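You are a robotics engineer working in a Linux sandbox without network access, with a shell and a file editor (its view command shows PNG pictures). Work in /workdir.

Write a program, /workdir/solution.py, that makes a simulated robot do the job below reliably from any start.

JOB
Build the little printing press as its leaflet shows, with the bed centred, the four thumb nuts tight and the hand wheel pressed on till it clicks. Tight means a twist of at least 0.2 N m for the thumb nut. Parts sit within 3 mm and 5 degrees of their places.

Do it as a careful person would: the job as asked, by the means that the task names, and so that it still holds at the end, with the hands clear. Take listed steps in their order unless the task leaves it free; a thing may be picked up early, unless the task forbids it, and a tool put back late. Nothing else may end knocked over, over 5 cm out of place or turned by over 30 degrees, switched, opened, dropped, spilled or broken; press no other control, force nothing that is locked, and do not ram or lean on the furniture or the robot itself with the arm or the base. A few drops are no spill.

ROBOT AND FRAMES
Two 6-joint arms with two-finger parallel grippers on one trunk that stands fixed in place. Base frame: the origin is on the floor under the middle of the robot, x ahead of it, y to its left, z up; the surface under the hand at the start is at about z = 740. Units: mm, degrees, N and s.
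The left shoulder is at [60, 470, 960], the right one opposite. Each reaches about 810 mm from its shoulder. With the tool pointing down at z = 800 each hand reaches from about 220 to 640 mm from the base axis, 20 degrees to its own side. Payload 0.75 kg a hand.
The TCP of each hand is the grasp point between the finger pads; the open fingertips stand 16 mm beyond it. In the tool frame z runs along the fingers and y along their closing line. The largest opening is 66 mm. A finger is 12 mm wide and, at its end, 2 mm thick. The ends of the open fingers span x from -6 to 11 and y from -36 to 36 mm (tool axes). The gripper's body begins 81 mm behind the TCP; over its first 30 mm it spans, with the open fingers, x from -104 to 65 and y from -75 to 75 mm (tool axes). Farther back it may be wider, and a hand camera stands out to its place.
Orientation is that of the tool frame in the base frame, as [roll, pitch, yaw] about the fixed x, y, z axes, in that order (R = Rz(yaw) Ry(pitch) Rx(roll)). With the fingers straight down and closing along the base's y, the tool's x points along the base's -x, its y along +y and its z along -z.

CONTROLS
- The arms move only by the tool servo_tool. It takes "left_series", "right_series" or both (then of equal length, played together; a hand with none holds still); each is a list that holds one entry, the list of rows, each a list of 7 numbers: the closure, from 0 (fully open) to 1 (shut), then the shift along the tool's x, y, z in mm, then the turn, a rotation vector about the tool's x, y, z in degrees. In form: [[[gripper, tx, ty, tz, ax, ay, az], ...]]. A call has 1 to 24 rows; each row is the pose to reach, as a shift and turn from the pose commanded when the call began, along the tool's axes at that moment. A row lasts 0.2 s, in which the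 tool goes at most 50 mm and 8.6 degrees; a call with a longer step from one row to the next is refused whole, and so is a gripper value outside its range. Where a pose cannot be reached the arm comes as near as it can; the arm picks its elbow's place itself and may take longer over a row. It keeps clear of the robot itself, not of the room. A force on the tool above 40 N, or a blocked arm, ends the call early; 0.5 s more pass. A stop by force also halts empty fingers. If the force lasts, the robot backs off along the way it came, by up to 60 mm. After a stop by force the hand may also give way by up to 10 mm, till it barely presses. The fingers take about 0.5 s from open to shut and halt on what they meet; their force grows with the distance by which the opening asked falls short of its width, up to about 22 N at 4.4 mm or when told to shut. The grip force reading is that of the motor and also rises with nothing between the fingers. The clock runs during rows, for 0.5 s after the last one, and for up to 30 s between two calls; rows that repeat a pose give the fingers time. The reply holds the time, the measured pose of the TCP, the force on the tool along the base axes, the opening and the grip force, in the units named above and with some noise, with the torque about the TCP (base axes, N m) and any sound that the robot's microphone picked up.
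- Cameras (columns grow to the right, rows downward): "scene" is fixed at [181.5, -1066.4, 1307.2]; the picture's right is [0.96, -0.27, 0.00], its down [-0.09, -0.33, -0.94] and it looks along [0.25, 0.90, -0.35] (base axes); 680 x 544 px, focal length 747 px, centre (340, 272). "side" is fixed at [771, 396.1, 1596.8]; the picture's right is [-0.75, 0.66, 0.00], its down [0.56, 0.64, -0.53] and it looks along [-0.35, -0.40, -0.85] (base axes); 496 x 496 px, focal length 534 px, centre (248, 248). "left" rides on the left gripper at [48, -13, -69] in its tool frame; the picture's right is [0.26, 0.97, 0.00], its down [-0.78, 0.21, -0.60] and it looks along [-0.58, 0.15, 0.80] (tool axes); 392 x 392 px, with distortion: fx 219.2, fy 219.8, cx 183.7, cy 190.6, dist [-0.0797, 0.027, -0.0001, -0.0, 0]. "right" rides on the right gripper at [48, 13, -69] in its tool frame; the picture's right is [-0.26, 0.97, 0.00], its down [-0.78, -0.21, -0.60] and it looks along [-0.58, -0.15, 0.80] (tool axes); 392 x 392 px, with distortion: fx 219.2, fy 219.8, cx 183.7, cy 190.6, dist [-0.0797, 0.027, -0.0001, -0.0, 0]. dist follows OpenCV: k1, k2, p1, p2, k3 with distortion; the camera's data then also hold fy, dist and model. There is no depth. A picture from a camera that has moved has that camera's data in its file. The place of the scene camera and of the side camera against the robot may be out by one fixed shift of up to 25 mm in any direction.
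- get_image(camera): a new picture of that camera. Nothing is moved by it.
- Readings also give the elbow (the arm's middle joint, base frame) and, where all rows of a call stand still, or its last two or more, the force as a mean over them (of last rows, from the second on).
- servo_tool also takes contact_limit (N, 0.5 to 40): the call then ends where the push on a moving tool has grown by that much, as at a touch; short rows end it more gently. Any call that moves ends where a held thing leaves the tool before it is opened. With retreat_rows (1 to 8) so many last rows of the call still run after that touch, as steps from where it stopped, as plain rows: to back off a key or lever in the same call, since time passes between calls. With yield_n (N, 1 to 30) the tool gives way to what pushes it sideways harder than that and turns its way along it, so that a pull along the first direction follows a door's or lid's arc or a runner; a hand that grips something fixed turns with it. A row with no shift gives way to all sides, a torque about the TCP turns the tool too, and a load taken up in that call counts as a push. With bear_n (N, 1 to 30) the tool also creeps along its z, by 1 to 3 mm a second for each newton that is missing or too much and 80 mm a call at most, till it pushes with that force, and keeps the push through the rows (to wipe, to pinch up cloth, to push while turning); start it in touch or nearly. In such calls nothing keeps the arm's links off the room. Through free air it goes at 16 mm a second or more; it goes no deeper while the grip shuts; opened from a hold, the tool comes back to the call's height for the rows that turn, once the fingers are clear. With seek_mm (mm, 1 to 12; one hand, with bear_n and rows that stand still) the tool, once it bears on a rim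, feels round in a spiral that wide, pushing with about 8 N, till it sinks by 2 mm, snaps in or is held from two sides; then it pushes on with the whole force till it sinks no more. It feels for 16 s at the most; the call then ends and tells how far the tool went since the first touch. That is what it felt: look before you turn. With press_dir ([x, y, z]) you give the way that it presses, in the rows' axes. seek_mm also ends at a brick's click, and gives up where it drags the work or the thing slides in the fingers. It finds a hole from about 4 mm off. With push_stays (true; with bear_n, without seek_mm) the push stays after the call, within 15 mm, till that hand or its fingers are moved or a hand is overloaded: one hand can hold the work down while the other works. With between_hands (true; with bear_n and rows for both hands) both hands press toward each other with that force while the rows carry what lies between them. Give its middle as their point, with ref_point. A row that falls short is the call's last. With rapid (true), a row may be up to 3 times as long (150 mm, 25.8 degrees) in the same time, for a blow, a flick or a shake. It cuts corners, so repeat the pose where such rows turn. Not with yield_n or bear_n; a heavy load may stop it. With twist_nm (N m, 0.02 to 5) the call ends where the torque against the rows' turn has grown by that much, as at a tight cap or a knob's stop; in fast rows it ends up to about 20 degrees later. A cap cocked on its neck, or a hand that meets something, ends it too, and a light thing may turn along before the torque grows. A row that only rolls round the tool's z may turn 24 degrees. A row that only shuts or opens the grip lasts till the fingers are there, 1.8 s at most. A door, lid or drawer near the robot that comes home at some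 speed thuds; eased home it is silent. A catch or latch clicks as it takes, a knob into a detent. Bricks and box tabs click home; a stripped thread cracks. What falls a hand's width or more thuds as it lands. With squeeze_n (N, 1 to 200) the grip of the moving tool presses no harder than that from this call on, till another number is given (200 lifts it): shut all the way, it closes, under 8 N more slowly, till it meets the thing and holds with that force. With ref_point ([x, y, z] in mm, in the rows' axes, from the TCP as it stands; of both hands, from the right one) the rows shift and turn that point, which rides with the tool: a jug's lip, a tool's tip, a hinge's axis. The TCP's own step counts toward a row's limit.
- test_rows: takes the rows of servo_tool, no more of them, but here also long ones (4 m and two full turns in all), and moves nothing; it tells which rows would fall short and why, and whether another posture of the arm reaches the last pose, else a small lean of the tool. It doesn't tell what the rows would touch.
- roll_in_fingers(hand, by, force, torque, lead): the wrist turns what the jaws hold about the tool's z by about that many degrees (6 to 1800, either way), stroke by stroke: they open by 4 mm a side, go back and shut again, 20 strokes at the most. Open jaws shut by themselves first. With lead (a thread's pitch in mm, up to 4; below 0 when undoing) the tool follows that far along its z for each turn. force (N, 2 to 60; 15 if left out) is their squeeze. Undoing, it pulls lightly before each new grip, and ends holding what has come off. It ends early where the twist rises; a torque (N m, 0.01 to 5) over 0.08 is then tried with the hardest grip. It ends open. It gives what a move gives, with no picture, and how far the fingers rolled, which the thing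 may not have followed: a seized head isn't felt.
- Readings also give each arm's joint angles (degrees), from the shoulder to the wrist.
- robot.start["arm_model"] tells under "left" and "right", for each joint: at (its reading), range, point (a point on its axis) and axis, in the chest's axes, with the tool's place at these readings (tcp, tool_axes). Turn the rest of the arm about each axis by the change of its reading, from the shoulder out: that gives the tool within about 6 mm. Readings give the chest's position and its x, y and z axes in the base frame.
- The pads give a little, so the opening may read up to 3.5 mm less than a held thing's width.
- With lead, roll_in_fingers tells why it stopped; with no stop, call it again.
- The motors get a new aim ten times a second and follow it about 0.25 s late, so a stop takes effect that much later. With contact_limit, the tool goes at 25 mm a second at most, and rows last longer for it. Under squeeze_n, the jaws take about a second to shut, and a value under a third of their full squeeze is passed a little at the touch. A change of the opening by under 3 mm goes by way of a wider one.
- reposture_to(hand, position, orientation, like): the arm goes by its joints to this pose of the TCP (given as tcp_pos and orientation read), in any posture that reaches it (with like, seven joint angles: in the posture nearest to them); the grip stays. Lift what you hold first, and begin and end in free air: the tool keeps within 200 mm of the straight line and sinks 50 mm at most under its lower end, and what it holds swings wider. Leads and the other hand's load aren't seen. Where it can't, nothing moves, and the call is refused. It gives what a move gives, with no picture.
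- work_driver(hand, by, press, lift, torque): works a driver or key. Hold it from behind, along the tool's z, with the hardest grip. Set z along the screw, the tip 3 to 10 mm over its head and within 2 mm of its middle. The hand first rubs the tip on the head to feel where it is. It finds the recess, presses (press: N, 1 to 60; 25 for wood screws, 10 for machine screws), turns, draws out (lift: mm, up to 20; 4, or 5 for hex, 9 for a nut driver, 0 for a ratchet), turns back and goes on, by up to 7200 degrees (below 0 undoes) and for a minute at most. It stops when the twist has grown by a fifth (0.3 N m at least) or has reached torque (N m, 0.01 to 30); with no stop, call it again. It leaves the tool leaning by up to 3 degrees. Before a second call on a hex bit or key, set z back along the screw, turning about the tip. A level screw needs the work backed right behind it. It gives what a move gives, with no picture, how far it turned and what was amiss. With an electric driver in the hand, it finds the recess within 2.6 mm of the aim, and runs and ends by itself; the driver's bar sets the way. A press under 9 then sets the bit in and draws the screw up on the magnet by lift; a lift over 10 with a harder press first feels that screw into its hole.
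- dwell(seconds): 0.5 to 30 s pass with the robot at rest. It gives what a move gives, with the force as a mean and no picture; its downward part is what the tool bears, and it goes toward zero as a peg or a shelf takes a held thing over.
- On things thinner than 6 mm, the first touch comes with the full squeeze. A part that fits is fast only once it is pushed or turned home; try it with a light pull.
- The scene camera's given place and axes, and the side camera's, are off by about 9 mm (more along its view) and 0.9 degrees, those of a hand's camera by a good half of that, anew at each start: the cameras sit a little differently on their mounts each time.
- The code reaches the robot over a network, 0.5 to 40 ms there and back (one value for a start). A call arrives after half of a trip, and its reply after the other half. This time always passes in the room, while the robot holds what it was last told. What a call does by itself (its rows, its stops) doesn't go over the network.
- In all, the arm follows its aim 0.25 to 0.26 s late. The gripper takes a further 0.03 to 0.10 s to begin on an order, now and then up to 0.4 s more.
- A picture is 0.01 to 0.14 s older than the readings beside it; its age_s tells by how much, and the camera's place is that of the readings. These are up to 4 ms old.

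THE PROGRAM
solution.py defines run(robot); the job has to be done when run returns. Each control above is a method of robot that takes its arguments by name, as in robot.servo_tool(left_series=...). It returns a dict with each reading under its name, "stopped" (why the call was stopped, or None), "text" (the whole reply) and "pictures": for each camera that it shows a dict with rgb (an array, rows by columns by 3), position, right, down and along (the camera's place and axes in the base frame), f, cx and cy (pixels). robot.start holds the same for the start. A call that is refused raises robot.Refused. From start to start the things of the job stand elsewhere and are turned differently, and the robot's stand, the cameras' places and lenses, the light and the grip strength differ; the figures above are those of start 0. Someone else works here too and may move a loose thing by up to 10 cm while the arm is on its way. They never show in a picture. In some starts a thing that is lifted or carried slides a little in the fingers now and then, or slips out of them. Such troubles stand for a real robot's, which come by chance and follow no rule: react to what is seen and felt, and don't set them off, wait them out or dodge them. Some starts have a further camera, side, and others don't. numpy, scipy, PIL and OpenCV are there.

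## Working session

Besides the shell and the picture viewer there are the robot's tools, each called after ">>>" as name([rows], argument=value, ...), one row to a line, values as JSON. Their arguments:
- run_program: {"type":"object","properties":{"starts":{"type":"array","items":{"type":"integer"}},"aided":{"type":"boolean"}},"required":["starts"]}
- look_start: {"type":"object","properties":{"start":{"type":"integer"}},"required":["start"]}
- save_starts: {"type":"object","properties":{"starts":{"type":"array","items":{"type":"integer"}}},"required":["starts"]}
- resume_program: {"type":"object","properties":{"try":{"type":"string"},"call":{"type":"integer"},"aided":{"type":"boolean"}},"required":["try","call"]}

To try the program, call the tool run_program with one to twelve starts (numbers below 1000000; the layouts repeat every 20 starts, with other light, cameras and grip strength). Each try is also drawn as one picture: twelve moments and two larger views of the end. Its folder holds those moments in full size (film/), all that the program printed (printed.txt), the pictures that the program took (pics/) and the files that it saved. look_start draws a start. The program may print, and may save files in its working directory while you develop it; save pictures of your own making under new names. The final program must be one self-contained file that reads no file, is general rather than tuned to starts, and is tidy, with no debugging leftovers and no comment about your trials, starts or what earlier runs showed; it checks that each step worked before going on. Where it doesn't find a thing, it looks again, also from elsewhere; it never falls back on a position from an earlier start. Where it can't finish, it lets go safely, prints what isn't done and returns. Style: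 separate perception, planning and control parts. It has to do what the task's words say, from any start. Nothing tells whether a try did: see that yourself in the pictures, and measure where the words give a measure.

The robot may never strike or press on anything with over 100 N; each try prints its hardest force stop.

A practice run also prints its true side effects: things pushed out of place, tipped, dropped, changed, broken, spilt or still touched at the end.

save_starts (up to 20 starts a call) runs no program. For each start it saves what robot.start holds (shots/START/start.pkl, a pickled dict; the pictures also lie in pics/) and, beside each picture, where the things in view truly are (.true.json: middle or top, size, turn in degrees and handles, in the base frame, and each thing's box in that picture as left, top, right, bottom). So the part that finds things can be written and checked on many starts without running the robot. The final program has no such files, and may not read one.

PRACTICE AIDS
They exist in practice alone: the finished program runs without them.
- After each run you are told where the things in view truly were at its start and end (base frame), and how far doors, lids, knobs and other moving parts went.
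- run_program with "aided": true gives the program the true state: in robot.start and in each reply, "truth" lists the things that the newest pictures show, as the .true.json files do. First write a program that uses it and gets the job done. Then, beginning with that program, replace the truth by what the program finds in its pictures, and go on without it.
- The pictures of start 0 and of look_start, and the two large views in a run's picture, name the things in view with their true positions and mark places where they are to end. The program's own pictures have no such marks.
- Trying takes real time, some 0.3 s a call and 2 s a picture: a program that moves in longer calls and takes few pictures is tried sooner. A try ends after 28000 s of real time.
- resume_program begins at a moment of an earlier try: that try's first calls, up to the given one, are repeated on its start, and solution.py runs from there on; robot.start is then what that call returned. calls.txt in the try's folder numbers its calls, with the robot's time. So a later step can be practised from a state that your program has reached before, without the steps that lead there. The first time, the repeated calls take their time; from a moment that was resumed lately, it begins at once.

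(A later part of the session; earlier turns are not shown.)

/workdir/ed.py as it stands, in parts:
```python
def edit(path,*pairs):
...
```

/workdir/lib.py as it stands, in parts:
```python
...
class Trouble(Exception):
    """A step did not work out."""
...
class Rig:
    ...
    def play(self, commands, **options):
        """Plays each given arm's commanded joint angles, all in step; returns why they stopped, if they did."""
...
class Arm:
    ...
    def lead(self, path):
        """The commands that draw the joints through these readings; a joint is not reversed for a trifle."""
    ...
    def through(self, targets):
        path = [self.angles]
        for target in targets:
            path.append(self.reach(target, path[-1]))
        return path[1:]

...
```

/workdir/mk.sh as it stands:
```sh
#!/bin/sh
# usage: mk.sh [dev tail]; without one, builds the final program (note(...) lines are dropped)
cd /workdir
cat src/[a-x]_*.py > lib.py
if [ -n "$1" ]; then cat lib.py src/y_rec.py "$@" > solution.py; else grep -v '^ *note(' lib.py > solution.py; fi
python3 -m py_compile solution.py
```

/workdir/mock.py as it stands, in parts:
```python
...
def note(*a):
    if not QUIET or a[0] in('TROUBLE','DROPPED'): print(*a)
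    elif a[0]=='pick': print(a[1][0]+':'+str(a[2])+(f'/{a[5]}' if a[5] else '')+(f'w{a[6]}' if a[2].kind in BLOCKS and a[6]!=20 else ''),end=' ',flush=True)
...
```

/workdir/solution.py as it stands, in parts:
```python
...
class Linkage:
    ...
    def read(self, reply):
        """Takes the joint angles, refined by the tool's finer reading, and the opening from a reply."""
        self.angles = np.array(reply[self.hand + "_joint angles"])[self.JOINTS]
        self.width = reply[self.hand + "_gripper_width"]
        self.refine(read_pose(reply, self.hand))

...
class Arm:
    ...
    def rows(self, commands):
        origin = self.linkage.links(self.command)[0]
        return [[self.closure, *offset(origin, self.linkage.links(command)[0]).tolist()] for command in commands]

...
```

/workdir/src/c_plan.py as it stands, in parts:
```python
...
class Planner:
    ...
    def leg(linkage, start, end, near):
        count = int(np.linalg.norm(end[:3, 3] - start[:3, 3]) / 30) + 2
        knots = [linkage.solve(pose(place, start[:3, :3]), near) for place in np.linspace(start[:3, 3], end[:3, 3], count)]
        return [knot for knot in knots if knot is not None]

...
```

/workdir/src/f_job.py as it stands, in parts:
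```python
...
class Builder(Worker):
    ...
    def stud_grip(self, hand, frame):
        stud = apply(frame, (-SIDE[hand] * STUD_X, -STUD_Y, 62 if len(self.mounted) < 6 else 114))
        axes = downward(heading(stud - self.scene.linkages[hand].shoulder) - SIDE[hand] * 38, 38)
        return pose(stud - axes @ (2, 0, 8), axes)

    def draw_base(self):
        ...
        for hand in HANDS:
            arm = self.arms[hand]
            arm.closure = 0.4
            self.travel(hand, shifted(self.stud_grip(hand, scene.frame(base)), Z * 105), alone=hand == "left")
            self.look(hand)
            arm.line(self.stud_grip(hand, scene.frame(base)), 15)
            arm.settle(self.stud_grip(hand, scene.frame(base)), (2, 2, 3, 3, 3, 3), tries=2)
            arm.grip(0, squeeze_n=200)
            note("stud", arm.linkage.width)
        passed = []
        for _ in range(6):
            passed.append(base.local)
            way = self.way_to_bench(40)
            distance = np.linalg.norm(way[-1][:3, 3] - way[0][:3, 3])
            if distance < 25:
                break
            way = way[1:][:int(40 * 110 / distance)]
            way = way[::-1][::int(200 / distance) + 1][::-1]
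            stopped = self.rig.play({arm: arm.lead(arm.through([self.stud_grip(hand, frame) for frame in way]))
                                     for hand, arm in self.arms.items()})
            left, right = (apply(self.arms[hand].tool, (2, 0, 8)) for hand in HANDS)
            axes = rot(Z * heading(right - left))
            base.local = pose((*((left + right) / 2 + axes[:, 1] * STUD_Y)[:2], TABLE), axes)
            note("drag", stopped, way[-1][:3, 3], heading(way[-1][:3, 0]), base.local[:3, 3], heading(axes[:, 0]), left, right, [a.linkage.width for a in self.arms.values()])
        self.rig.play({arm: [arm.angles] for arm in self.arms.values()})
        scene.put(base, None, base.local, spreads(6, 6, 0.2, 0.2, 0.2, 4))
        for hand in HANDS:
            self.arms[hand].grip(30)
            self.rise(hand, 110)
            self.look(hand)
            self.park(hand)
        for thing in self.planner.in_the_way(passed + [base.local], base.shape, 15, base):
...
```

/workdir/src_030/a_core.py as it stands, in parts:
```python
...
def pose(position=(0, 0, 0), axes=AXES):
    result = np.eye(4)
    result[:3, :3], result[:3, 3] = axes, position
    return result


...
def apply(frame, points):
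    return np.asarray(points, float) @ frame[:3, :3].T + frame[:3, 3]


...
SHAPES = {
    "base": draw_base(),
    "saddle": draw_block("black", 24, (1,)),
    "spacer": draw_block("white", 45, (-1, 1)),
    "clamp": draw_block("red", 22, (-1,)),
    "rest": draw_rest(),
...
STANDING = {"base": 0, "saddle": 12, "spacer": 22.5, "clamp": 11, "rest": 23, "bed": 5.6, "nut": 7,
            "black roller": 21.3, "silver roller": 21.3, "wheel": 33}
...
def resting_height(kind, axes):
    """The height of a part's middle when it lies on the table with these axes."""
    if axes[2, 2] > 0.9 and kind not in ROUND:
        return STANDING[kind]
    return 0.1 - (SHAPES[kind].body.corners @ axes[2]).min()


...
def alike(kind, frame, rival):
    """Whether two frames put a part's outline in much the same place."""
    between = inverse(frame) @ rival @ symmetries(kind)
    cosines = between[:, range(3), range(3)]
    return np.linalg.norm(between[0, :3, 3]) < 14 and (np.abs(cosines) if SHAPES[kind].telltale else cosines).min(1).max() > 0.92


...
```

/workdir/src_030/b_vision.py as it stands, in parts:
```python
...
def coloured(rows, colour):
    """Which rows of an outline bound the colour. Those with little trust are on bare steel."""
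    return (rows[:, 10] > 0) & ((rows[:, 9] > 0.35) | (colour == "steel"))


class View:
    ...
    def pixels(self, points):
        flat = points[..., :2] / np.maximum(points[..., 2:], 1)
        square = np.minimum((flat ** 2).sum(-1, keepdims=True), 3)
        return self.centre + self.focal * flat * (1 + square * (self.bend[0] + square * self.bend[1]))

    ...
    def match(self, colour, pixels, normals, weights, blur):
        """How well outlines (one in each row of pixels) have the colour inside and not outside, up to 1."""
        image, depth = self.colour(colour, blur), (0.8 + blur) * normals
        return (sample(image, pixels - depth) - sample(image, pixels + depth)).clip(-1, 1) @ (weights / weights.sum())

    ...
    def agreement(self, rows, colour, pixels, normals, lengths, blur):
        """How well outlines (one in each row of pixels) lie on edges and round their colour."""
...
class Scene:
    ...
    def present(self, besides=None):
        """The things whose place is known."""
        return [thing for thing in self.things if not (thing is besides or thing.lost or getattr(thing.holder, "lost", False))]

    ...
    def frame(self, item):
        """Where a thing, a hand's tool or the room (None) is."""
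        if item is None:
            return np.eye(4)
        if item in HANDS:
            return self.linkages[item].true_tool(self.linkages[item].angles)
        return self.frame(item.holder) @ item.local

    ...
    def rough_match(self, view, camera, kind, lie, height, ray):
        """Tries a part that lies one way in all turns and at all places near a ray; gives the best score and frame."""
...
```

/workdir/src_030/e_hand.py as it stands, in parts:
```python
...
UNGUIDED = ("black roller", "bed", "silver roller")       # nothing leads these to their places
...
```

```bash
cd /workdir && ./mk.sh && wc solution.py && grep -n "note\|print\|open(\|import" solution.py; python -m pyflakes solution.py 2>&1 | head; awk 'length>130' solution.py | wc -l; awk 'length>125' solution.py | wc -l; python - <<'E'
import ast,collections
src=open('/workdir/solution.py').read();T=ast.parse(src)
names=collections.Counter(n.id for n in ast.walk(T) if isinstance(n,ast.Name) and isinstance(n.ctx,ast.Load))
attrs=collections.Counter(n.attr for n in ast.walk(T) if isinstance(n,ast.Attribute) and isinstance(n.ctx,ast.Load))
for f in ast.walk(T):
    if isinstance(f,ast.FunctionDef):
        st={n.id for n in ast.walk(f) if isinstance(n,ast.Name) and isinstance(n.ctx,ast.Store)}|{a.arg for a in f.args.args}
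        ld={n.id for n in ast.walk(f) if isinstance(n,ast.Name) and isinstance(n.ctx,ast.Load)}
        if st-ld-{'_','self'}: print('unused local',f.name,st-ld-{'_','self'})
        if not names[f.name] and not attrs[f.name] and not f.name.startswith('__'): print('unused def',f.name)
for n in T.body:
    if isinstance(n,ast.Assign):
        for t in ast.walk(n):
            if isinstance(t,ast.Name) and isinstance(t.ctx,ast.Store) and not names[t.id]: print('unused global',t.id)
for n in ast.walk(T):
    if isinstance(n,ast.Attribute) and isinstance(n.ctx,ast.Store) and not attrs[n.attr]: print('unused attr',n.attr)
E
```

```text
  2344  15095 124956 solution.py
1:"""Builds the little printing press with two arms and their hand cameras.
7:import collections
8:import functools
9:import itertools
10:import re
12:import cv2
13:import numpy as np
14:from scipy.spatial import ConvexHull
15:from scipy.spatial.transform import Rotation
979:        """Adopts a clear sighting or notes a hint. A part that has strayed must show alike in two pictures."""
1369:        prints = np.array([thing.shape.skeleton[::3] @ axes.T for axes in turns])
1374:                rooms = room[tuple(cells(place + prints).T)].min(0)
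2338:        print("The press is built.")
2340:        print(f"Stopped, because {trouble}. Not done: " + ", ".join(task[0] for task in tasks) + ".")
2344:        print(f"The hands could not be cleared: {trouble}.")
python3.13: No module named pyflakes
4
13
unused def run
unused local draw_base {'stopped'}
```

```bash
cd /workdir && cat > e_.py <<'E'
from ed import edit
edit('src/f_job.py',
('''            note("stud", arm.linkage.width)
''','''            note("stud", arm.linkage.width)
            if arm.linkage.width < 3:
                raise Trouble("the fingers did not close on a stud")
'''),
('''            stopped = self.rig.play({arm: arm.lead(arm.through([self.stud_grip(hand, frame) for frame in way]))
                                     for hand, arm in self.arms.items()})
''','''            self.rig.play({arm: arm.lead(arm.through([self.stud_grip(hand, frame) for frame in way]))
                           for hand, arm in self.arms.items()})
'''),
('''note("drag", stopped, ''','''note("drag", self.rig.reply["stopped"], '''))
edit('src/c_plan.py',("prints = np.array","outlines = np.array"),("place + prints","place + outlines"))
E
python e_.py && ./mk.sh && awk 'length>125 {print FILENAME": "FNR": "$0}' src/[a-f]_*.py | grep -v "note("
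```

```text
src/a_core.py: 353:     return np.linalg.norm(between[0, :3, 3]) < 14 and (np.abs(cosines) if SHAPES[kind].telltale else cosines).min(1).max() > 0.92
src/b_vision.py: 207:         likeness = max(self.match(colour, pixels[None], normals, rim * coloured(rows, colour) + 1e-9, blur)[0] for blur in (1, 2))
src/b_vision.py: 302:         return [thing for thing in self.things if not (thing is besides or thing.lost or getattr(thing.holder, "lost", False))]
src/b_vision.py: 382:         if self.finger_looks[hand] < 4 and self.linkages[hand].width > 30 and all(thing.holder != hand for thing in self.things):
src/b_vision.py: 518:             sure = fair and any((clear or hint.clear) and hint.kind == kind and alike(kind, hint.frame, frame) for hint in earlier)
src/b_vision.py: 584:             score, seen = self.rough_match(view, camera, kind, lie, resting_height(kind, lie) if strayed else STANDING[kind], ray)
src/b_vision.py: 595:         return any(np.linalg.norm(places[:, :2] - self.frame(thing)[:2, 3], axis=1).min() < (150 if thing.kind == "base" else 80)
src/b_vision.py: 611:             scores = view.agreement(rows, shape.colour, view.pixels(apply(seen, rows[:, :3] + shifts[:, None])), normals, lengths, blur)
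src/b_vision.py: 621:                                    4 * spread, blur) for _ in range(12)), key=lambda trial: trial[0]) for _, seen in trials[:count]]
src/c_plan.py: 32:     pitches = [pitch for pitch in (*range(0, 57, 8), -10, -20, -32, -42) if abs(pitch) <= steepest and (pitch > -25 or not final)]
src/c_plan.py: 186:                 return self.leg(linkage, ends[0], lifted[0], linkage.angles)[1:] + self.leg(linkage, lifted[1], ends[1], goal)
src/c_plan.py: 227:                     frames = [pose(place, axes) for axes, free in zip(turns, rooms) if free > max(22, min(rooms.max() - 8, 40))]
src/e_hand.py: 305:             aside = aside - 0.6 * np.array(astray) if thing.kind in UNGUIDED else (aside + astray) / 2 if level < ledge - 2.5 else aside
```

```bash
cd /workdir && cat > e_.py <<'E'
from ed import edit
edit('src/a_core.py',
('''    return np.linalg.norm(between[0, :3, 3]) < 14 and (np.abs(cosines) if SHAPES[kind].telltale else cosines).min(1).max() > 0.92
''','''    cosines = np.abs(cosines) if SHAPES[kind].telltale else cosines
    return np.linalg.norm(between[0, :3, 3]) < 14 and cosines.min(1).max() > 0.92
'''))
edit('src/b_vision.py',
('''        likeness = max(self.match(colour, pixels[None], normals, rim * coloured(rows, colour) + 1e-9, blur)[0] for blur in (1, 2))
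''','''        border = rim * coloured(rows, colour) + 1e-9
        likeness = max(self.match(colour, pixels[None], normals, border, blur)[0] for blur in (1, 2))
'''),
('''        return [thing for thing in self.things if not (thing is besides or thing.lost or getattr(thing.holder, "lost", False))]
''','''        return [thing for thing in self.things
                if not (thing is besides or thing.lost or getattr(thing.holder, "lost", False))]
'''),
('''        if self.finger_looks[hand] < 4 and self.linkages[hand].width > 30 and all(thing.holder != hand for thing in self.things):
''','''        empty = all(thing.holder != hand for thing in self.things)
        if empty and self.finger_looks[hand] < 4 and self.linkages[hand].width > 30:
'''),
('''            sure = fair and any((clear or hint.clear) and hint.kind == kind and alike(kind, hint.frame, frame) for hint in earlier)
''','''            sure = fair and any((clear or hint.clear) and hint.kind == kind and alike(kind, hint.frame, frame)
                                for hint in earlier)
'''),
('''            score, seen = self.rough_match(view, camera, kind, lie, resting_height(kind, lie) if strayed else STANDING[kind], ray)
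''','''            height = resting_height(kind, lie) if strayed else STANDING[kind]
            score, seen = self.rough_match(view, camera, kind, lie, height, ray)
'''),
('''        return any(np.linalg.norm(places[:, :2] - self.frame(thing)[:2, 3], axis=1).min() < (150 if thing.kind == "base" else 80)
                   for thing in self.present() if thing.holder is None)
''','''        return any(np.linalg.norm(places[:, :2] - self.frame(thing)[:2, 3], axis=1).min()
                   < (150 if thing.kind == "base" else 80) for thing in self.present() if thing.holder is None)
'''),
('''            scores = view.agreement(rows, shape.colour, view.pixels(apply(seen, rows[:, :3] + shifts[:, None])), normals, lengths, blur)
''','''            pixels = view.pixels(apply(seen, rows[:, :3] + shifts[:, None]))
            scores = view.agreement(rows, shape.colour, pixels, normals, lengths, blur)
'''),
('''                                   4 * spread, blur) for _ in range(12)), key=lambda trial: trial[0]) for _, seen in trials[:count]]
''','''                                   4 * spread, blur) for _ in range(12)), key=lambda trial: trial[0])
                      for _, seen in trials[:count]]
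'''))
edit('src/c_plan.py',
('''    pitches = [pitch for pitch in (*range(0, 57, 8), -10, -20, -32, -42) if abs(pitch) <= steepest and (pitch > -25 or not final)]
''','''    pitches = [pitch for pitch in (*range(0, 57, 8), -10, -20, -32, -42)
               if abs(pitch) <= steepest and (pitch > -25 or not final)]
'''),
('''                return self.leg(linkage, ends[0], lifted[0], linkage.angles)[1:] + self.leg(linkage, lifted[1], ends[1], goal)
''','''                ascent = self.leg(linkage, ends[0], lifted[0], linkage.angles)
                return ascent[1:] + self.leg(linkage, lifted[1], ends[1], goal)
'''),
('''                    frames = [pose(place, axes) for axes, free in zip(turns, rooms) if free > max(22, min(rooms.max() - 8, 40))]
''','''                    enough = max(22, min(rooms.max() - 8, 40))
                    frames = [pose(place, axes) for axes, free in zip(turns, rooms) if free > enough]
'''))
edit('src/e_hand.py',
('''            aside = aside - 0.6 * np.array(astray) if thing.kind in UNGUIDED else (aside + astray) / 2 if level < ledge - 2.5 else aside
''','''            if thing.kind in UNGUIDED:
                aside = aside - 0.6 * np.array(astray)
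            elif level < ledge - 2.5:
                aside = (aside + astray) / 2
'''))
E
python e_.py && ./mk.sh && OMP_NUM_THREADS=1 timeout 100 python mock.py "[7]" | tail -2 | cut -c1-400; timeout 100 python tm.py "141:38 141:39" 2 1 | cut -c1-100; rm -rf src_031; cp -r src src_031; cp solution.py sol_031.py
```

```text
===== 7 []
r:spacer l:saddle r:saddle/16 l:clamp r:clamp r:nut/32 
141:38 saddle?
141:39 saddle:0.85/0.42 clamp:0.93/0.82
Traceback (most recent call last):
  File "/workdir/mock.py", line 77, in <module>
    try: job(b)
         ~~~^^^
  File "/workdir/mock.py", line 69, in job
    b.persist(b.draw_base)
    ~~~~~~~~~^^^^^^^^^^^^^
  File "<string>", line 2346, in persist
  File "<string>", line 2107, in draw_base
KeyError: 'stopped'
```

```bash
cd /workdir && sed -i 's/note("drag", self.rig.reply\["stopped"\], /note("drag", self.rig.reply.get("stopped"), /' src/f_job.py && ./mk.sh && OMP_NUM_THREADS=1 timeout 100 python mock.py "[7]" | tail -2 | cut -c1-600; rm -rf src_031; cp -r src src_031; cmp solution.py sol_031.py
```

```text
===== 7 []
r:spacer l:saddle r:saddle/16 l:clamp r:clamp r:nut/32 l:saddle r:saddle r:black roller/18 l:rest r:rest l:spacer r:spacer l:bed/24 r:silver roller/34 l:clamp r:clamp l:nut l:nut r:nut r:nut r:wheel clock 1171 cpu 21
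```

>>> run_program(starts=[150,151,152,153,154,155,156,157,158,159,160,161])

```text
start 150: the program ran to its end; ended at 1316 s after 1004 calls; force stops 0; side effects: none; picture: runs/031_start150/film.png
truly, at the start (base frame, mm): press base middle [574.0, 39.0, 801.0], turned -79.0 degrees; black saddle block middle [434.0, 170.0, 752.0], turned -93.0 degrees; white spacer block middle [413.0, 252.0, 762.0], turned -96.0 degrees; red clamp block middle [407.0, 297.0, 751.0], turned -96.0 degrees; bed rest middle [378.0, 354.0, 763.0], turned -10.0 degrees; black saddle block middle [468.0, -103.0, 752.0], turned -86.0 degrees; white spacer block middle [358.0, -75.0, 762.0], turned -110.0 degrees; red clamp block middle [401.0, -227.0, 751.0], turned -65.0 degrees; bed rest middle [508.0, -293.0, 763.0], turned -3.0 degrees; black roller middle [614.0, -150.0, 762.0], turned 180.0 degrees; silver roller middle [678.0, -171.0, 762.0], turned 180.0 degrees; press bed middle [630.0, 293.0, 746.0], turned 7.0 degrees; thumb nut middle [417.0, 67.0, 747.0], turned 91.0 degrees; thumb nut middle [553.0, 204.0, 747.0], turned 118.0 degrees; thumb nut middle [563.0, -92.0, 747.0], turned 107.0 degrees; thumb nut middle [437.0, -150.0, 747.0], turned 79.0 degrees
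truly, at the end (base frame, mm): press base middle [320.0, 14.0, 801.0], turned -97.0 degrees; black saddle block middle [327.0, 74.0, 767.0], turned -97.0 degrees; white spacer block middle [328.0, 74.0, 801.0], turned -97.0 degrees; red clamp block middle [328.0, 74.0, 835.0], turned -97.0 degrees; bed rest middle [377.0, 7.0, 778.0], turned 83.0 degrees; black saddle block middle [313.0, -45.0, 767.0], turned -97.0 degrees; white spacer block middle [313.0, -45.0, 801.0], turned -97.0 degrees; red clamp block middle [313.0, -45.0, 835.0], turned -97.0 degrees; bed rest middle [262.0, 21.0, 778.0], turned 83.0 degrees; black roller middle [320.0, 15.0, 779.0], turned -7.0 degrees; silver roller middle [318.0, -5.0, 824.0], turned 173.0 degrees; press bed middle [320.0, 15.0, 801.0], turned 83.0 degrees; thumb nut middle [355.0, 70.0, 853.0], turned 69.0 degrees; thumb nut middle [300.0, 77.0, 853.0], turned 79.0 degrees; thumb nut middle [285.0, -42.0, 853.0], turned -36.0 degrees; thumb nut middle [340.0, -49.0, 853.0], turned 73.0 degrees
The press is built.

start 151: the program ran to its end; ended at 1242 s after 873 calls; force stops 0; side effects: none; picture: runs/031_start151/film.png
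truly, at the start (base frame, mm): press base middle [571.0, 45.0, 801.0], turned -77.0 degrees; black saddle block middle [430.0, 204.0, 752.0], turned -83.0 degrees; white spacer block middle [357.0, 142.0, 762.0], turned -104.0 degrees; red clamp block middle [409.0, 288.0, 751.0], turned -116.0 degrees; bed rest middle [469.0, 408.0, 763.0], turned -29.0 degrees; black saddle block middle [365.0, 10.0, 752.0], turned -71.0 degrees; white spacer block middle [383.0, -143.0, 762.0], turned -121.0 degrees; red clamp block middle [511.0, -177.0, 751.0], turned -82.0 degrees; bed rest middle [472.0, -293.0, 763.0], turned -16.0 degrees; black roller middle [614.0, -150.0, 762.0], turned 180.0 degrees; silver roller middle [678.0, -171.0, 762.0], turned 180.0 degrees; press bed middle [650.0, 256.0, 746.0], turned -5.0 degrees; thumb nut middle [502.0, 226.0, 747.0], turned 96.0 degrees; thumb nut middle [554.0, 260.0, 747.0], turned 113.0 degrees; thumb nut middle [558.0, -87.0, 747.0], turned 70.0 degrees; thumb nut middle [503.0, -129.0, 747.0], turned 96.0 degrees
truly, at the end (base frame, mm): press base middle [331.0, 20.0, 801.0], turned -101.0 degrees; black saddle block middle [342.0, 79.0, 767.0], turned -101.0 degrees; white spacer block middle [342.0, 79.0, 801.0], turned -101.0 degrees; red clamp block middle [343.0, 79.0, 835.0], turned -102.0 degrees; bed rest middle [387.0, 8.0, 778.0], turned 79.0 degrees; black saddle block middle [318.0, -39.0, 767.0], turned -101.0 degrees; white spacer block middle [318.0, -39.0, 801.0], turned -101.0 degrees; red clamp block middle [319.0, -38.0, 835.0], turned -101.0 degrees; bed rest middle [274.0, 31.0, 778.0], turned 79.0 degrees; black roller middle [331.0, 21.0, 779.0], turned -11.0 degrees; silver roller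 middle [326.0, 1.0, 824.0], turned 168.0 degrees; press bed middle [329.0, 19.0, 801.0], turned 79.0 degrees; thumb nut middle [315.0, 84.0, 853.0], turned 61.0 degrees; thumb nut middle [370.0, 73.0, 853.0], turned 60.0 degrees; thumb nut middle [291.0, -33.0, 853.0], turned 87.0 degrees; thumb nut middle [346.0, -44.0, 853.0], turned 95.0 degrees
The press is built.

start 152: the program ran to its end; ended at 1178 s after 852 calls; force stops 0; side effects: none; picture: runs/031_start152/film.png
truly, at the start (base frame, mm): press base middle [571.0, 43.0, 801.0], turned -82.0 degrees; black saddle block middle [453.0, 175.0, 752.0], turned -88.0 degrees; white spacer block middle [475.0, 238.0, 762.0], turned -80.0 degrees; red clamp block middle [370.0, 223.0, 751.0], turned -76.0 degrees; bed rest middle [564.0, 401.0, 763.0], turned 3.0 degrees; black saddle block middle [497.0, -142.0, 752.0], turned -91.0 degrees; white spacer block middle [331.0, -89.0, 762.0], turned -114.0 degrees; red clamp block middle [460.0, -191.0, 751.0], turned -102.0 degrees; bed rest middle [376.0, -262.0, 763.0], turned -31.0 degrees; black roller middle [614.0, -150.0, 762.0], turned -180.0 degrees; silver roller middle [678.0, -170.0, 762.0], turned 180.0 degrees; press bed middle [645.0, 282.0, 746.0], turned -12.0 degrees; thumb nut middle [424.0, 130.0, 747.0], turned 92.0 degrees; thumb nut middle [548.0, 193.0, 747.0], turned 91.0 degrees; thumb nut middle [530.0, -83.0, 747.0], turned 99.0 degrees; thumb nut middle [430.0, -20.0, 747.0], turned 122.0 degrees
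truly, at the end (base frame, mm): press base middle [327.0, 16.0, 801.0], turned -97.0 degrees; black saddle block middle [335.0, 75.0, 767.0], turned -97.0 degrees; white spacer block middle [335.0, 75.0, 801.0], turned -98.0 degrees; red clamp block middle [335.0, 75.0, 835.0], turned -98.0 degrees; bed rest middle [385.0, 8.0, 778.0], turned 83.0 degrees; black saddle block middle [320.0, -44.0, 767.0], turned -97.0 degrees; white spacer block middle [320.0, -43.0, 801.0], turned -97.0 degrees; red clamp block middle [320.0, -43.0, 835.0], turned -97.0 degrees; bed rest middle [270.0, 23.0, 778.0], turned 83.0 degrees; black roller middle [328.0, 15.0, 779.0], turned -7.0 degrees; silver roller middle [325.0, -4.0, 824.0], turned 172.0 degrees; press bed middle [328.0, 16.0, 801.0], turned -97.0 degrees; thumb nut middle [307.0, 79.0, 853.0], turned 92.0 degrees; thumb nut middle [363.0, 72.0, 853.0], turned 39.0 degrees; thumb nut middle [292.0, -40.0, 853.0], turned 121.0 degrees; thumb nut middle [347.0, -47.0, 853.0], turned 105.0 degrees
The press is built.

start 153: the program ran to its end; ended at 1189 s after 840 calls; force stops 0; side effects: none; picture: runs/031_start153/film.png
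truly, at the start (base frame, mm): press base middle [560.0, 50.0, 801.0], turned -90.0 degrees; black saddle block middle [481.0, 237.0, 752.0], turned -60.0 degrees; white spacer block middle [377.0, 124.0, 762.0], turned -67.0 degrees; red clamp block middle [442.0, 297.0, 751.0], turned -81.0 degrees; bed rest middle [399.0, 371.0, 763.0], turned 34.0 degrees; black saddle block middle [434.0, -82.0, 752.0], turned -81.0 degrees; white spacer block middle [324.0, -49.0, 762.0], turned -96.0 degrees; red clamp block middle [433.0, -239.0, 751.0], turned -111.0 degrees; bed rest middle [551.0, -311.0, 763.0], turned -21.0 degrees; black roller middle [614.0, -150.0, 762.0], turned 180.0 degrees; silver roller middle [678.0, -171.0, 762.0], turned 180.0 degrees; press bed middle [622.0, 269.0, 746.0], turned 9.0 degrees; thumb nut middle [530.0, 173.0, 747.0], turned 81.0 degrees; thumb nut middle [550.0, 262.0, 747.0], turned 92.0 degrees; thumb nut middle [563.0, -85.0, 747.0], turned 73.0 degrees; thumb nut middle [480.0, -142.0, 747.0], turned 70.0 degrees
truly, at the end (base frame, mm): press base middle [330.0, 10.0, 801.0], turned -99.0 degrees; black saddle block middle [338.0, 69.0, 767.0], turned -99.0 degrees; white spacer block middle [339.0, 70.0, 801.0], turned -99.0 degrees; red clamp block middle [339.0, 69.0, 835.0], turned -99.0 degrees; bed rest middle [387.0, 1.0, 778.0], turned 81.0 degrees; black saddle block middle [321.0, -49.0, 767.0], turned -98.0 degrees; white spacer block middle [321.0, -49.0, 801.0], turned -99.0 degrees; red clamp block middle [320.0, -49.0, 835.0], turned -99.0 degrees; bed rest middle [272.0, 19.0, 778.0], turned 82.0 degrees; black roller middle [330.0, 10.0, 779.0], turned -8.0 degrees; silver roller middle [327.0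, -9.0, 824.0], turned 171.0 degrees; press bed middle [329.0, 10.0, 801.0], turned 81.0 degrees; thumb nut middle [311.0, 74.0, 853.0], turned 97.0 degrees; thumb nut middle [366.0, 65.0, 853.0], turned 48.0 degrees; thumb nut middle [293.0, -45.0, 853.0], turned -74.0 degrees; thumb nut middle [348.0, -54.0, 853.0], turned 71.0 degrees
The press is built.

start 154: the program ran to its end; ended at 1265 s after 931 calls; force stops 0; side effects: none; picture: runs/031_start154/film.png
truly, at the start (base frame, mm): press base middle [549.0, 64.0, 801.0], turned -82.0 degrees; black saddle block middle [399.0, 119.0, 752.0], turned -90.0 degrees; white spacer block middle [426.0, 261.0, 762.0], turned -84.0 degrees; red clamp block middle [449.0, 196.0, 751.0], turned -86.0 degrees; bed rest middle [472.0, 394.0, 763.0], turned 8.0 degrees; black saddle block middle [460.0, -71.0, 752.0], turned -78.0 degrees; white spacer block middle [348.0, -37.0, 762.0], turned -120.0 degrees; red clamp block middle [442.0, -221.0, 751.0], turned -99.0 degrees; bed rest middle [448.0, -142.0, 763.0], turned -10.0 degrees; black roller middle [614.0, -150.0, 762.0], turned 180.0 degrees; silver roller middle [678.0, -171.0, 762.0], turned 180.0 degrees; press bed middle [655.0, 263.0, 746.0], turned -5.0 degrees; thumb nut middle [562.0, 200.0, 747.0], turned 98.0 degrees; thumb nut middle [570.0, 270.0, 747.0], turned 108.0 degrees; thumb nut middle [534.0, -91.0, 747.0], turned 99.0 degrees; thumb nut middle [532.0, -183.0, 747.0], turned 65.0 degrees
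truly, at the end (base frame, mm): press base middle [325.0, 7.0, 801.0], turned -101.0 degrees; black saddle block middle [337.0, 66.0, 767.0], turned -101.0 degrees; white spacer block middle [337.0, 66.0, 801.0], turned -102.0 degrees; red clamp block middle [337.0, 66.0, 835.0], turned -102.0 degrees; bed rest middle [382.0, -5.0, 778.0], turned 79.0 degrees; black saddle block middle [313.0, -52.0, 767.0], turned -101.0 degrees; white spacer block middle [313.0, -52.0, 801.0], turned -102.0 degrees; red clamp block middle [313.0, -51.0, 835.0], turned -101.0 degrees; bed rest middle [268.0, 18.0, 778.0], turned 79.0 degrees; black roller middle [325.0, 7.0, 779.0], turned -11.0 degrees; silver roller middle [321.0, -12.0, 824.0], turned 168.0 degrees; press bed middle [327.0, 7.0, 801.0], turned 79.0 degrees; thumb nut middle [309.0, 71.0, 853.0], turned 60.0 degrees; thumb nut middle [364.0, 60.0, 853.0], turned 52.0 degrees; thumb nut middle [286.0, -46.0, 853.0], turned 118.0 degrees; thumb nut middle [340.0, -57.0, 853.0], turned 11.0 degrees
The press is built.

start 155: the program ran to its end; ended at 1503 s after 1087 calls; force stops 0; side effects: none; picture: runs/031_start155/film.png
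truly, at the start (base frame, mm): press base middle [544.0, 56.0, 801.0], turned -80.0 degrees; black saddle block middle [386.0, 80.0, 752.0], turned -91.0 degrees; white spacer block middle [326.0, 152.0, 762.0], turned -58.0 degrees; red clamp block middle [388.0, 242.0, 751.0], turned -113.0 degrees; bed rest middle [466.0, 376.0, 763.0], turned -16.0 degrees; black saddle block middle [391.0, -14.0, 752.0], turned -118.0 degrees; white spacer block middle [430.0, -129.0, 762.0], turned -99.0 degrees; red clamp block middle [451.0, -220.0, 751.0], turned -111.0 degrees; bed rest middle [394.0, -291.0, 763.0], turned -16.0 degrees; black roller middle [614.0, -150.0, 762.0], turned 180.0 degrees; silver roller middle [678.0, -171.0, 762.0], turned 180.0 degrees; press bed middle [657.0, 247.0, 746.0], turned -8.0 degrees; thumb nut middle [532.0, 188.0, 747.0], turned 87.0 degrees; thumb nut middle [491.0, 237.0, 747.0], turned 120.0 degrees; thumb nut middle [528.0, -69.0, 747.0], turned 79.0 degrees; thumb nut middle [559.0, -183.0, 747.0], turned 78.0 degrees
truly, at the end (base frame, mm): press base middle [330.0, 6.0, 801.0], turned -102.0 degrees; black saddle block middle [343.0, 65.0, 767.0], turned -102.0 degrees; white spacer block middle [343.0, 65.0, 801.0], turned -102.0 degrees; red clamp block middle [344.0, 65.0, 835.0], turned -102.0 degrees; bed rest middle [387.0, -6.0, 778.0], turned 77.0 degrees; black saddle block middle [318.0, -52.0, 767.0], turned -102.0 degrees; white spacer block middle [318.0, -52.0, 801.0], turned -102.0 degrees; red clamp block middle [318.0, -52.0, 835.0], turned -102.0 degrees; bed rest middle [274.0, 18.0, 778.0], turned 78.0 degrees; black roller middle [330.0, 6.0, 779.0], turned -12.0 degrees; silver roller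 middle [326.0, -13.0, 824.0], turned 168.0 degrees; press bed middle [329.0, 6.0, 801.0], turned 77.0 degrees; thumb nut middle [370.0, 59.0, 853.0], turned 7.0 degrees; thumb nut middle [315.0, 71.0, 853.0], turned 40.0 degrees; thumb nut middle [345.0, -58.0, 853.0], turned 50.0 degrees; thumb nut middle [290.0, -46.0, 853.0], turned 44.0 degrees
The press is built.

start 156: the program ran to its end; ended at 1217 s after 895 calls; force stops 0; side effects: none; picture: runs/031_start156/film.png
truly, at the start (base frame, mm): press base middle [533.0, 50.0, 801.0], turned -77.0 degrees; black saddle block middle [355.0, 100.0, 752.0], turned -60.0 degrees; white spacer block middle [328.0, 185.0, 762.0], turned -55.0 degrees; red clamp block middle [419.0, 312.0, 751.0], turned -69.0 degrees; bed rest middle [442.0, 244.0, 763.0], turned 36.0 degrees; black saddle block middle [438.0, -130.0, 752.0], turned -66.0 degrees; white spacer block middle [345.0, -31.0, 762.0], turned -86.0 degrees; red clamp block middle [414.0, -210.0, 751.0], turned -103.0 degrees; bed rest middle [478.0, -312.0, 763.0], turned 10.0 degrees; black roller middle [614.0, -150.0, 762.0], turned 180.0 degrees; silver roller middle [678.0, -171.0, 762.0], turned 180.0 degrees; press bed middle [621.0, 259.0, 746.0], turned 1.0 degrees; thumb nut middle [533.0, 177.0, 747.0], turned 81.0 degrees; thumb nut middle [554.0, 244.0, 747.0], turned 71.0 degrees; thumb nut middle [535.0, -87.0, 747.0], turned 95.0 degrees; thumb nut middle [555.0, -157.0, 747.0], turned 99.0 degrees
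truly, at the end (base frame, mm): press base middle [314.0, 8.0, 801.0], turned -98.0 degrees; black saddle block middle [322.0, 68.0, 767.0], turned -98.0 degrees; white spacer block middle [322.0, 68.0, 801.0], turned -98.0 degrees; red clamp block middle [322.0, 67.0, 835.0], turned -98.0 degrees; bed rest middle [371.0, 0.0, 778.0], turned 82.0 degrees; black saddle block middle [306.0, -51.0, 767.0], turned -98.0 degrees; white spacer block middle [306.0, -51.0, 801.0], turned -98.0 degrees; red clamp block middle [305.0, -51.0, 835.0], turned -98.0 degrees; bed rest middle [256.0, 17.0, 778.0], turned 81.0 degrees; black roller middle [314.0, 8.0, 779.0], turned -7.0 degrees; silver roller middle [311.0, -12.0, 824.0], turned 172.0 degrees; press bed middle [313.0, 8.0, 801.0], turned 81.0 degrees; thumb nut middle [294.0, 72.0, 853.0], turned 32.0 degrees; thumb nut middle [350.0, 64.0, 853.0], turned 33.0 degrees; thumb nut middle [278.0, -47.0, 853.0], turned 93.0 degrees; thumb nut middle [333.0, -55.0, 853.0], turned 112.0 degrees
The press is built.

start 157: the program ran to its end; ended at 1204 s after 867 calls; force stops 0; side effects: none; picture: runs/031_start157/film.png
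truly, at the start (base frame, mm): press base middle [498.0, 52.0, 801.0], turned -78.0 degrees; black saddle block middle [437.0, 174.0, 752.0], turned -91.0 degrees; white spacer block middle [332.0, 166.0, 762.0], turned -94.0 degrees; red clamp block middle [509.0, 345.0, 751.0], turned -64.0 degrees; bed rest middle [357.0, 293.0, 763.0], turned 19.0 degrees; black saddle block middle [457.0, -80.0, 752.0], turned -85.0 degrees; white spacer block middle [476.0, -140.0, 762.0], turned -105.0 degrees; red clamp block middle [387.0, -204.0, 751.0], turned -62.0 degrees; bed rest middle [390.0, -266.0, 763.0], turned 5.0 degrees; black roller middle [614.0, -150.0, 762.0], turned 180.0 degrees; silver roller middle [678.0, -171.0, 762.0], turned 180.0 degrees; press bed middle [653.0, 286.0, 746.0], turned -5.0 degrees; thumb nut middle [485.0, 228.0, 747.0], turned 64.0 degrees; thumb nut middle [633.0, 157.0, 747.0], turned 90.0 degrees; thumb nut middle [531.0, -77.0, 747.0], turned 84.0 degrees; thumb nut middle [553.0, -146.0, 747.0], turned 81.0 degrees
truly, at the end (base frame, mm): press base middle [322.0, 10.0, 801.0], turned -99.0 degrees; black saddle block middle [331.0, 70.0, 767.0], turned -99.0 degrees; white spacer block middle [331.0, 70.0, 801.0], turned -99.0 degrees; red clamp block middle [332.0, 69.0, 835.0], turned -99.0 degrees; bed rest middle [380.0, 1.0, 778.0], turned 82.0 degrees; black saddle block middle [314.0, -49.0, 767.0], turned -99.0 degrees; white spacer block middle [314.0, -49.0, 801.0], turned -99.0 degrees; red clamp block middle [314.0, -49.0, 835.0], turned -99.0 degrees; bed rest middle [265.0, 19.0, 778.0], turned 82.0 degrees; black roller middle [322.0, 11.0, 779.0], turned -8.0 degrees; silver roller middle [320.0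, -9.0, 824.0], turned 172.0 degrees; press bed middle [323.0, 11.0, 801.0], turned 81.0 degrees; thumb nut middle [359.0, 65.0, 853.0], turned 13.0 degrees; thumb nut middle [304.0, 74.0, 853.0], turned -155.0 degrees; thumb nut middle [286.0, -45.0, 853.0], turned 97.0 degrees; thumb nut middle [341.0, -53.0, 853.0], turned 83.0 degrees
The press is built.

start 158: the program ran to its end; ended at 1337 s after 1013 calls; force stops 2, the hardest at 40 N; side effects: none; picture: runs/031_start158/film.png
truly, at the start (base frame, mm): press base middle [567.0, 50.0, 801.0], turned -74.0 degrees; black saddle block middle [400.0, 191.0, 752.0], turned -105.0 degrees; white spacer block middle [330.0, 114.0, 762.0], turned -129.0 degrees; red clamp block middle [387.0, 319.0, 751.0], turned -105.0 degrees; bed rest middle [483.0, 356.0, 763.0], turned -25.0 degrees; black saddle block middle [382.0, -38.0, 752.0], turned -104.0 degrees; white spacer block middle [403.0, -147.0, 762.0], turned -115.0 degrees; red clamp block middle [458.0, -240.0, 751.0], turned -101.0 degrees; bed rest middle [494.0, -297.0, 763.0], turned 11.0 degrees; black roller middle [614.0, -150.0, 762.0], turned 180.0 degrees; silver roller middle [678.0, -171.0, 762.0], turned 180.0 degrees; press bed middle [633.0, 276.0, 746.0], turned 8.0 degrees; thumb nut middle [532.0, 178.0, 747.0], turned 91.0 degrees; thumb nut middle [466.0, 256.0, 747.0], turned 114.0 degrees; thumb nut middle [559.0, -94.0, 747.0], turned 93.0 degrees; thumb nut middle [495.0, -136.0, 747.0], turned 89.0 degrees
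truly, at the end (base frame, mm): press base middle [337.0, 12.0, 801.0], turned -103.0 degrees; black saddle block middle [351.0, 71.0, 767.0], turned -103.0 degrees; white spacer block middle [351.0, 71.0, 801.0], turned -103.0 degrees; red clamp block middle [351.0, 71.0, 835.0], turned -103.0 degrees; bed rest middle [394.0, -1.0, 778.0], turned 77.0 degrees; black saddle block middle [324.0, -46.0, 767.0], turned -103.0 degrees; white spacer block middle [324.0, -46.0, 801.0], turned -103.0 degrees; red clamp block middle [324.0, -46.0, 835.0], turned -103.0 degrees; bed rest middle [281.0, 26.0, 778.0], turned 77.0 degrees; black roller middle [338.0, 12.0, 779.0], turned -13.0 degrees; silver roller middle [333.0, -7.0, 824.0], turned 166.0 degrees; press bed middle [338.0, 11.0, 801.0], turned 77.0 degrees; thumb nut middle [324.0, 77.0, 853.0], turned 57.0 degrees; thumb nut middle [378.0, 64.0, 853.0], turned 66.0 degrees; thumb nut middle [296.0, -40.0, 853.0], turned -52.0 degrees; thumb nut middle [350.0, -53.0, 853.0], turned 68.0 degrees
The press is built.

start 159: the program ran to its end; ended at 1213 s after 892 calls; force stops 0; side effects: none; picture: runs/031_start159/film.png
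truly, at the start (base frame, mm): press base middle [574.0, 48.0, 801.0], turned -82.0 degrees; black saddle block middle [398.0, 205.0, 752.0], turned -114.0 degrees; white spacer block middle [381.0, 130.0, 762.0], turned -102.0 degrees; red clamp block middle [497.0, 318.0, 751.0], turned -66.0 degrees; bed rest middle [344.0, 289.0, 763.0], turned -11.0 degrees; black saddle block middle [454.0, -91.0, 752.0], turned -78.0 degrees; white spacer block middle [355.0, -76.0, 762.0], turned -111.0 degrees; red clamp block middle [436.0, -154.0, 751.0], turned -94.0 degrees; bed rest middle [522.0, -309.0, 763.0], turned 8.0 degrees; black roller middle [614.0, -150.0, 762.0], turned 180.0 degrees; silver roller middle [678.0, -171.0, 762.0], turned 180.0 degrees; press bed middle [643.0, 252.0, 746.0], turned -17.0 degrees; thumb nut middle [431.0, 77.0, 747.0], turned 93.0 degrees; thumb nut middle [482.0, 236.0, 747.0], turned 111.0 degrees; thumb nut middle [540.0, -93.0, 747.0], turned 96.0 degrees; thumb nut middle [561.0, -160.0, 747.0], turned 97.0 degrees
truly, at the end (base frame, mm): press base middle [320.0, 13.0, 801.0], turned -100.0 degrees; black saddle block middle [330.0, 73.0, 767.0], turned -100.0 degrees; white spacer block middle [331.0, 73.0, 801.0], turned -100.0 degrees; red clamp block middle [331.0, 73.0, 835.0], turned -100.0 degrees; bed rest middle [377.0, 3.0, 778.0], turned 80.0 degrees; black saddle block middle [310.0, -46.0, 767.0], turned -100.0 degrees; white spacer block middle [310.0, -45.0, 801.0], turned -100.0 degrees; red clamp block middle [310.0, -45.0, 835.0], turned -100.0 degrees; bed rest middle [263.0, 23.0, 778.0], turned 80.0 degrees; black roller middle [320.0, 15.0, 779.0], turned -10.0 degrees; silver roller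 middle [317.0, -6.0, 824.0], turned 170.0 degrees; press bed middle [321.0, 14.0, 801.0], turned -100.0 degrees; thumb nut middle [358.0, 68.0, 853.0], turned 68.0 degrees; thumb nut middle [303.0, 77.0, 853.0], turned 64.0 degrees; thumb nut middle [282.0, -41.0, 853.0], turned 103.0 degrees; thumb nut middle [337.0, -51.0, 853.0], turned 75.0 degrees
The press is built.

start 160: the program ran to its end; ended at 1364 s after 965 calls; force stops 0; side effects: none; picture: runs/031_start160/film.png
truly, at the start (base frame, mm): press base middle [568.0, 43.0, 801.0], turned -83.0 degrees; black saddle block middle [352.0, 134.0, 752.0], turned -99.0 degrees; white spacer block middle [348.0, 201.0, 762.0], turned -64.0 degrees; red clamp block middle [459.0, 213.0, 751.0], turned -86.0 degrees; bed rest middle [361.0, 318.0, 763.0], turned -7.0 degrees; black saddle block middle [398.0, -75.0, 752.0], turned -55.0 degrees; white spacer block middle [422.0, -150.0, 762.0], turned -91.0 degrees; red clamp block middle [464.0, -225.0, 751.0], turned -85.0 degrees; bed rest middle [527.0, -287.0, 763.0], turned -30.0 degrees; black roller middle [614.0, -150.0, 762.0], turned 180.0 degrees; silver roller middle [678.0, -171.0, 762.0], turned 180.0 degrees; press bed middle [628.0, 251.0, 746.0], turned -16.0 degrees; thumb nut middle [435.0, 73.0, 747.0], turned 68.0 degrees; thumb nut middle [533.0, 273.0, 747.0], turned 91.0 degrees; thumb nut middle [561.0, -79.0, 747.0], turned 84.0 degrees; thumb nut middle [556.0, -130.0, 747.0], turned 108.0 degrees
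truly, at the end (base frame, mm): press base middle [327.0, 24.0, 801.0], turned -94.0 degrees; black saddle block middle [331.0, 84.0, 767.0], turned -94.0 degrees; white spacer block middle [331.0, 84.0, 801.0], turned -94.0 degrees; red clamp block middle [331.0, 85.0, 835.0], turned -94.0 degrees; bed rest middle [384.0, 21.0, 778.0], turned 86.0 degrees; black saddle block middle [324.0, -36.0, 767.0], turned -94.0 degrees; white spacer block middle [324.0, -35.0, 801.0], turned -94.0 degrees; red clamp block middle [324.0, -35.0, 835.0], turned -94.0 degrees; bed rest middle [269.0, 27.0, 778.0], turned 86.0 degrees; black roller middle [327.0, 24.0, 779.0], turned -3.0 degrees; silver roller middle [326.0, 4.0, 824.0], turned 176.0 degrees; press bed middle [327.0, 24.0, 801.0], turned -93.0 degrees; thumb nut middle [359.0, 82.0, 853.0], turned 69.0 degrees; thumb nut middle [303.0, 86.0, 853.0], turned 49.0 degrees; thumb nut middle [295.0, -34.0, 853.0], turned -72.0 degrees; thumb nut middle [351.0, -37.0, 853.0], turned 87.0 degrees
The press is built.

start 161: the program ran to its end; ended at 1272 s after 939 calls; force stops 0; side effects: none; picture: runs/031_start161/film.png
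truly, at the start (base frame, mm): press base middle [563.0, 63.0, 801.0], turned -91.0 degrees; black saddle block middle [353.0, 65.0, 752.0], turned -72.0 degrees; white spacer block middle [408.0, 132.0, 762.0], turned -85.0 degrees; red clamp block middle [505.0, 323.0, 751.0], turned -95.0 degrees; bed rest middle [418.0, 233.0, 763.0], turned -6.0 degrees; black saddle block middle [367.0, -62.0, 752.0], turned -89.0 degrees; white spacer block middle [469.0, -133.0, 762.0], turned -105.0 degrees; red clamp block middle [387.0, -202.0, 751.0], turned -106.0 degrees; bed rest middle [481.0, -316.0, 763.0], turned -26.0 degrees; black roller middle [614.0, -150.0, 762.0], turned 180.0 degrees; silver roller middle [678.0, -171.0, 762.0], turned 180.0 degrees; press bed middle [630.0, 266.0, 746.0], turned 7.0 degrees; thumb nut middle [534.0, 192.0, 747.0], turned 95.0 degrees; thumb nut middle [552.0, 265.0, 747.0], turned 70.0 degrees; thumb nut middle [554.0, -60.0, 747.0], turned 105.0 degrees; thumb nut middle [553.0, -186.0, 747.0], turned 99.0 degrees
truly, at the end (base frame, mm): press base middle [322.0, 17.0, 801.0], turned -100.0 degrees; black saddle block middle [332.0, 76.0, 767.0], turned -100.0 degrees; white spacer block middle [332.0, 76.0, 801.0], turned -100.0 degrees; red clamp block middle [332.0, 76.0, 835.0], turned -100.0 degrees; bed rest middle [379.0, 8.0, 778.0], turned 80.0 degrees; black saddle block middle [313.0, -42.0, 767.0], turned -100.0 degrees; white spacer block middle [313.0, -41.0, 801.0], turned -100.0 degrees; red clamp block middle [313.0, -41.0, 835.0], turned -100.0 degrees; bed rest middle [265.0, 27.0, 778.0], turned 81.0 degrees; black roller middle [323.0, 18.0, 779.0], turned -10.0 degrees; silver roller middle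 [319.0, -2.0, 824.0], turned 170.0 degrees; press bed middle [321.0, 17.0, 801.0], turned 80.0 degrees; thumb nut middle [304.0, 81.0, 853.0], turned 53.0 degrees; thumb nut middle [359.0, 72.0, 853.0], turned -2.0 degrees; thumb nut middle [340.0, -46.0, 853.0], turned -51.0 degrees; thumb nut middle [284.0, -37.0, 853.0], turned 68.0 degrees
The press is built.
```

```bash
cd /workdir && cmp solution.py sol_031.py && echo same; ls runs/031_start158 runs/031_start158/film; ls runs/031_start158/pics | wc -l; head -5 runs/031_start158/calls.txt; grep -v -E "servo_tool$|get_image$" runs/031_start158/calls.txt | cut -c1-250 | head -30; cat runs/031_start158/printed.txt | cut -c1-300 | head
```

```text
same
runs/031_start158:
calls.txt
film
film.png
pics
printed.txt
solution.py

runs/031_start158/film:
00_0s.png
01_52s.png
02_89s.png
03_146s.png
04_210s.png
05_329s.png
06_456s.png
07_667s.png
08_781s.png
09_960s.png
10_1121s.png
11_1337s.png
392
1 2.6 s servo_tool
2 4.7 s servo_tool
3 4.8 s get_image
4 8.0 s servo_tool
5 8.1 s get_image
The press is built.
```

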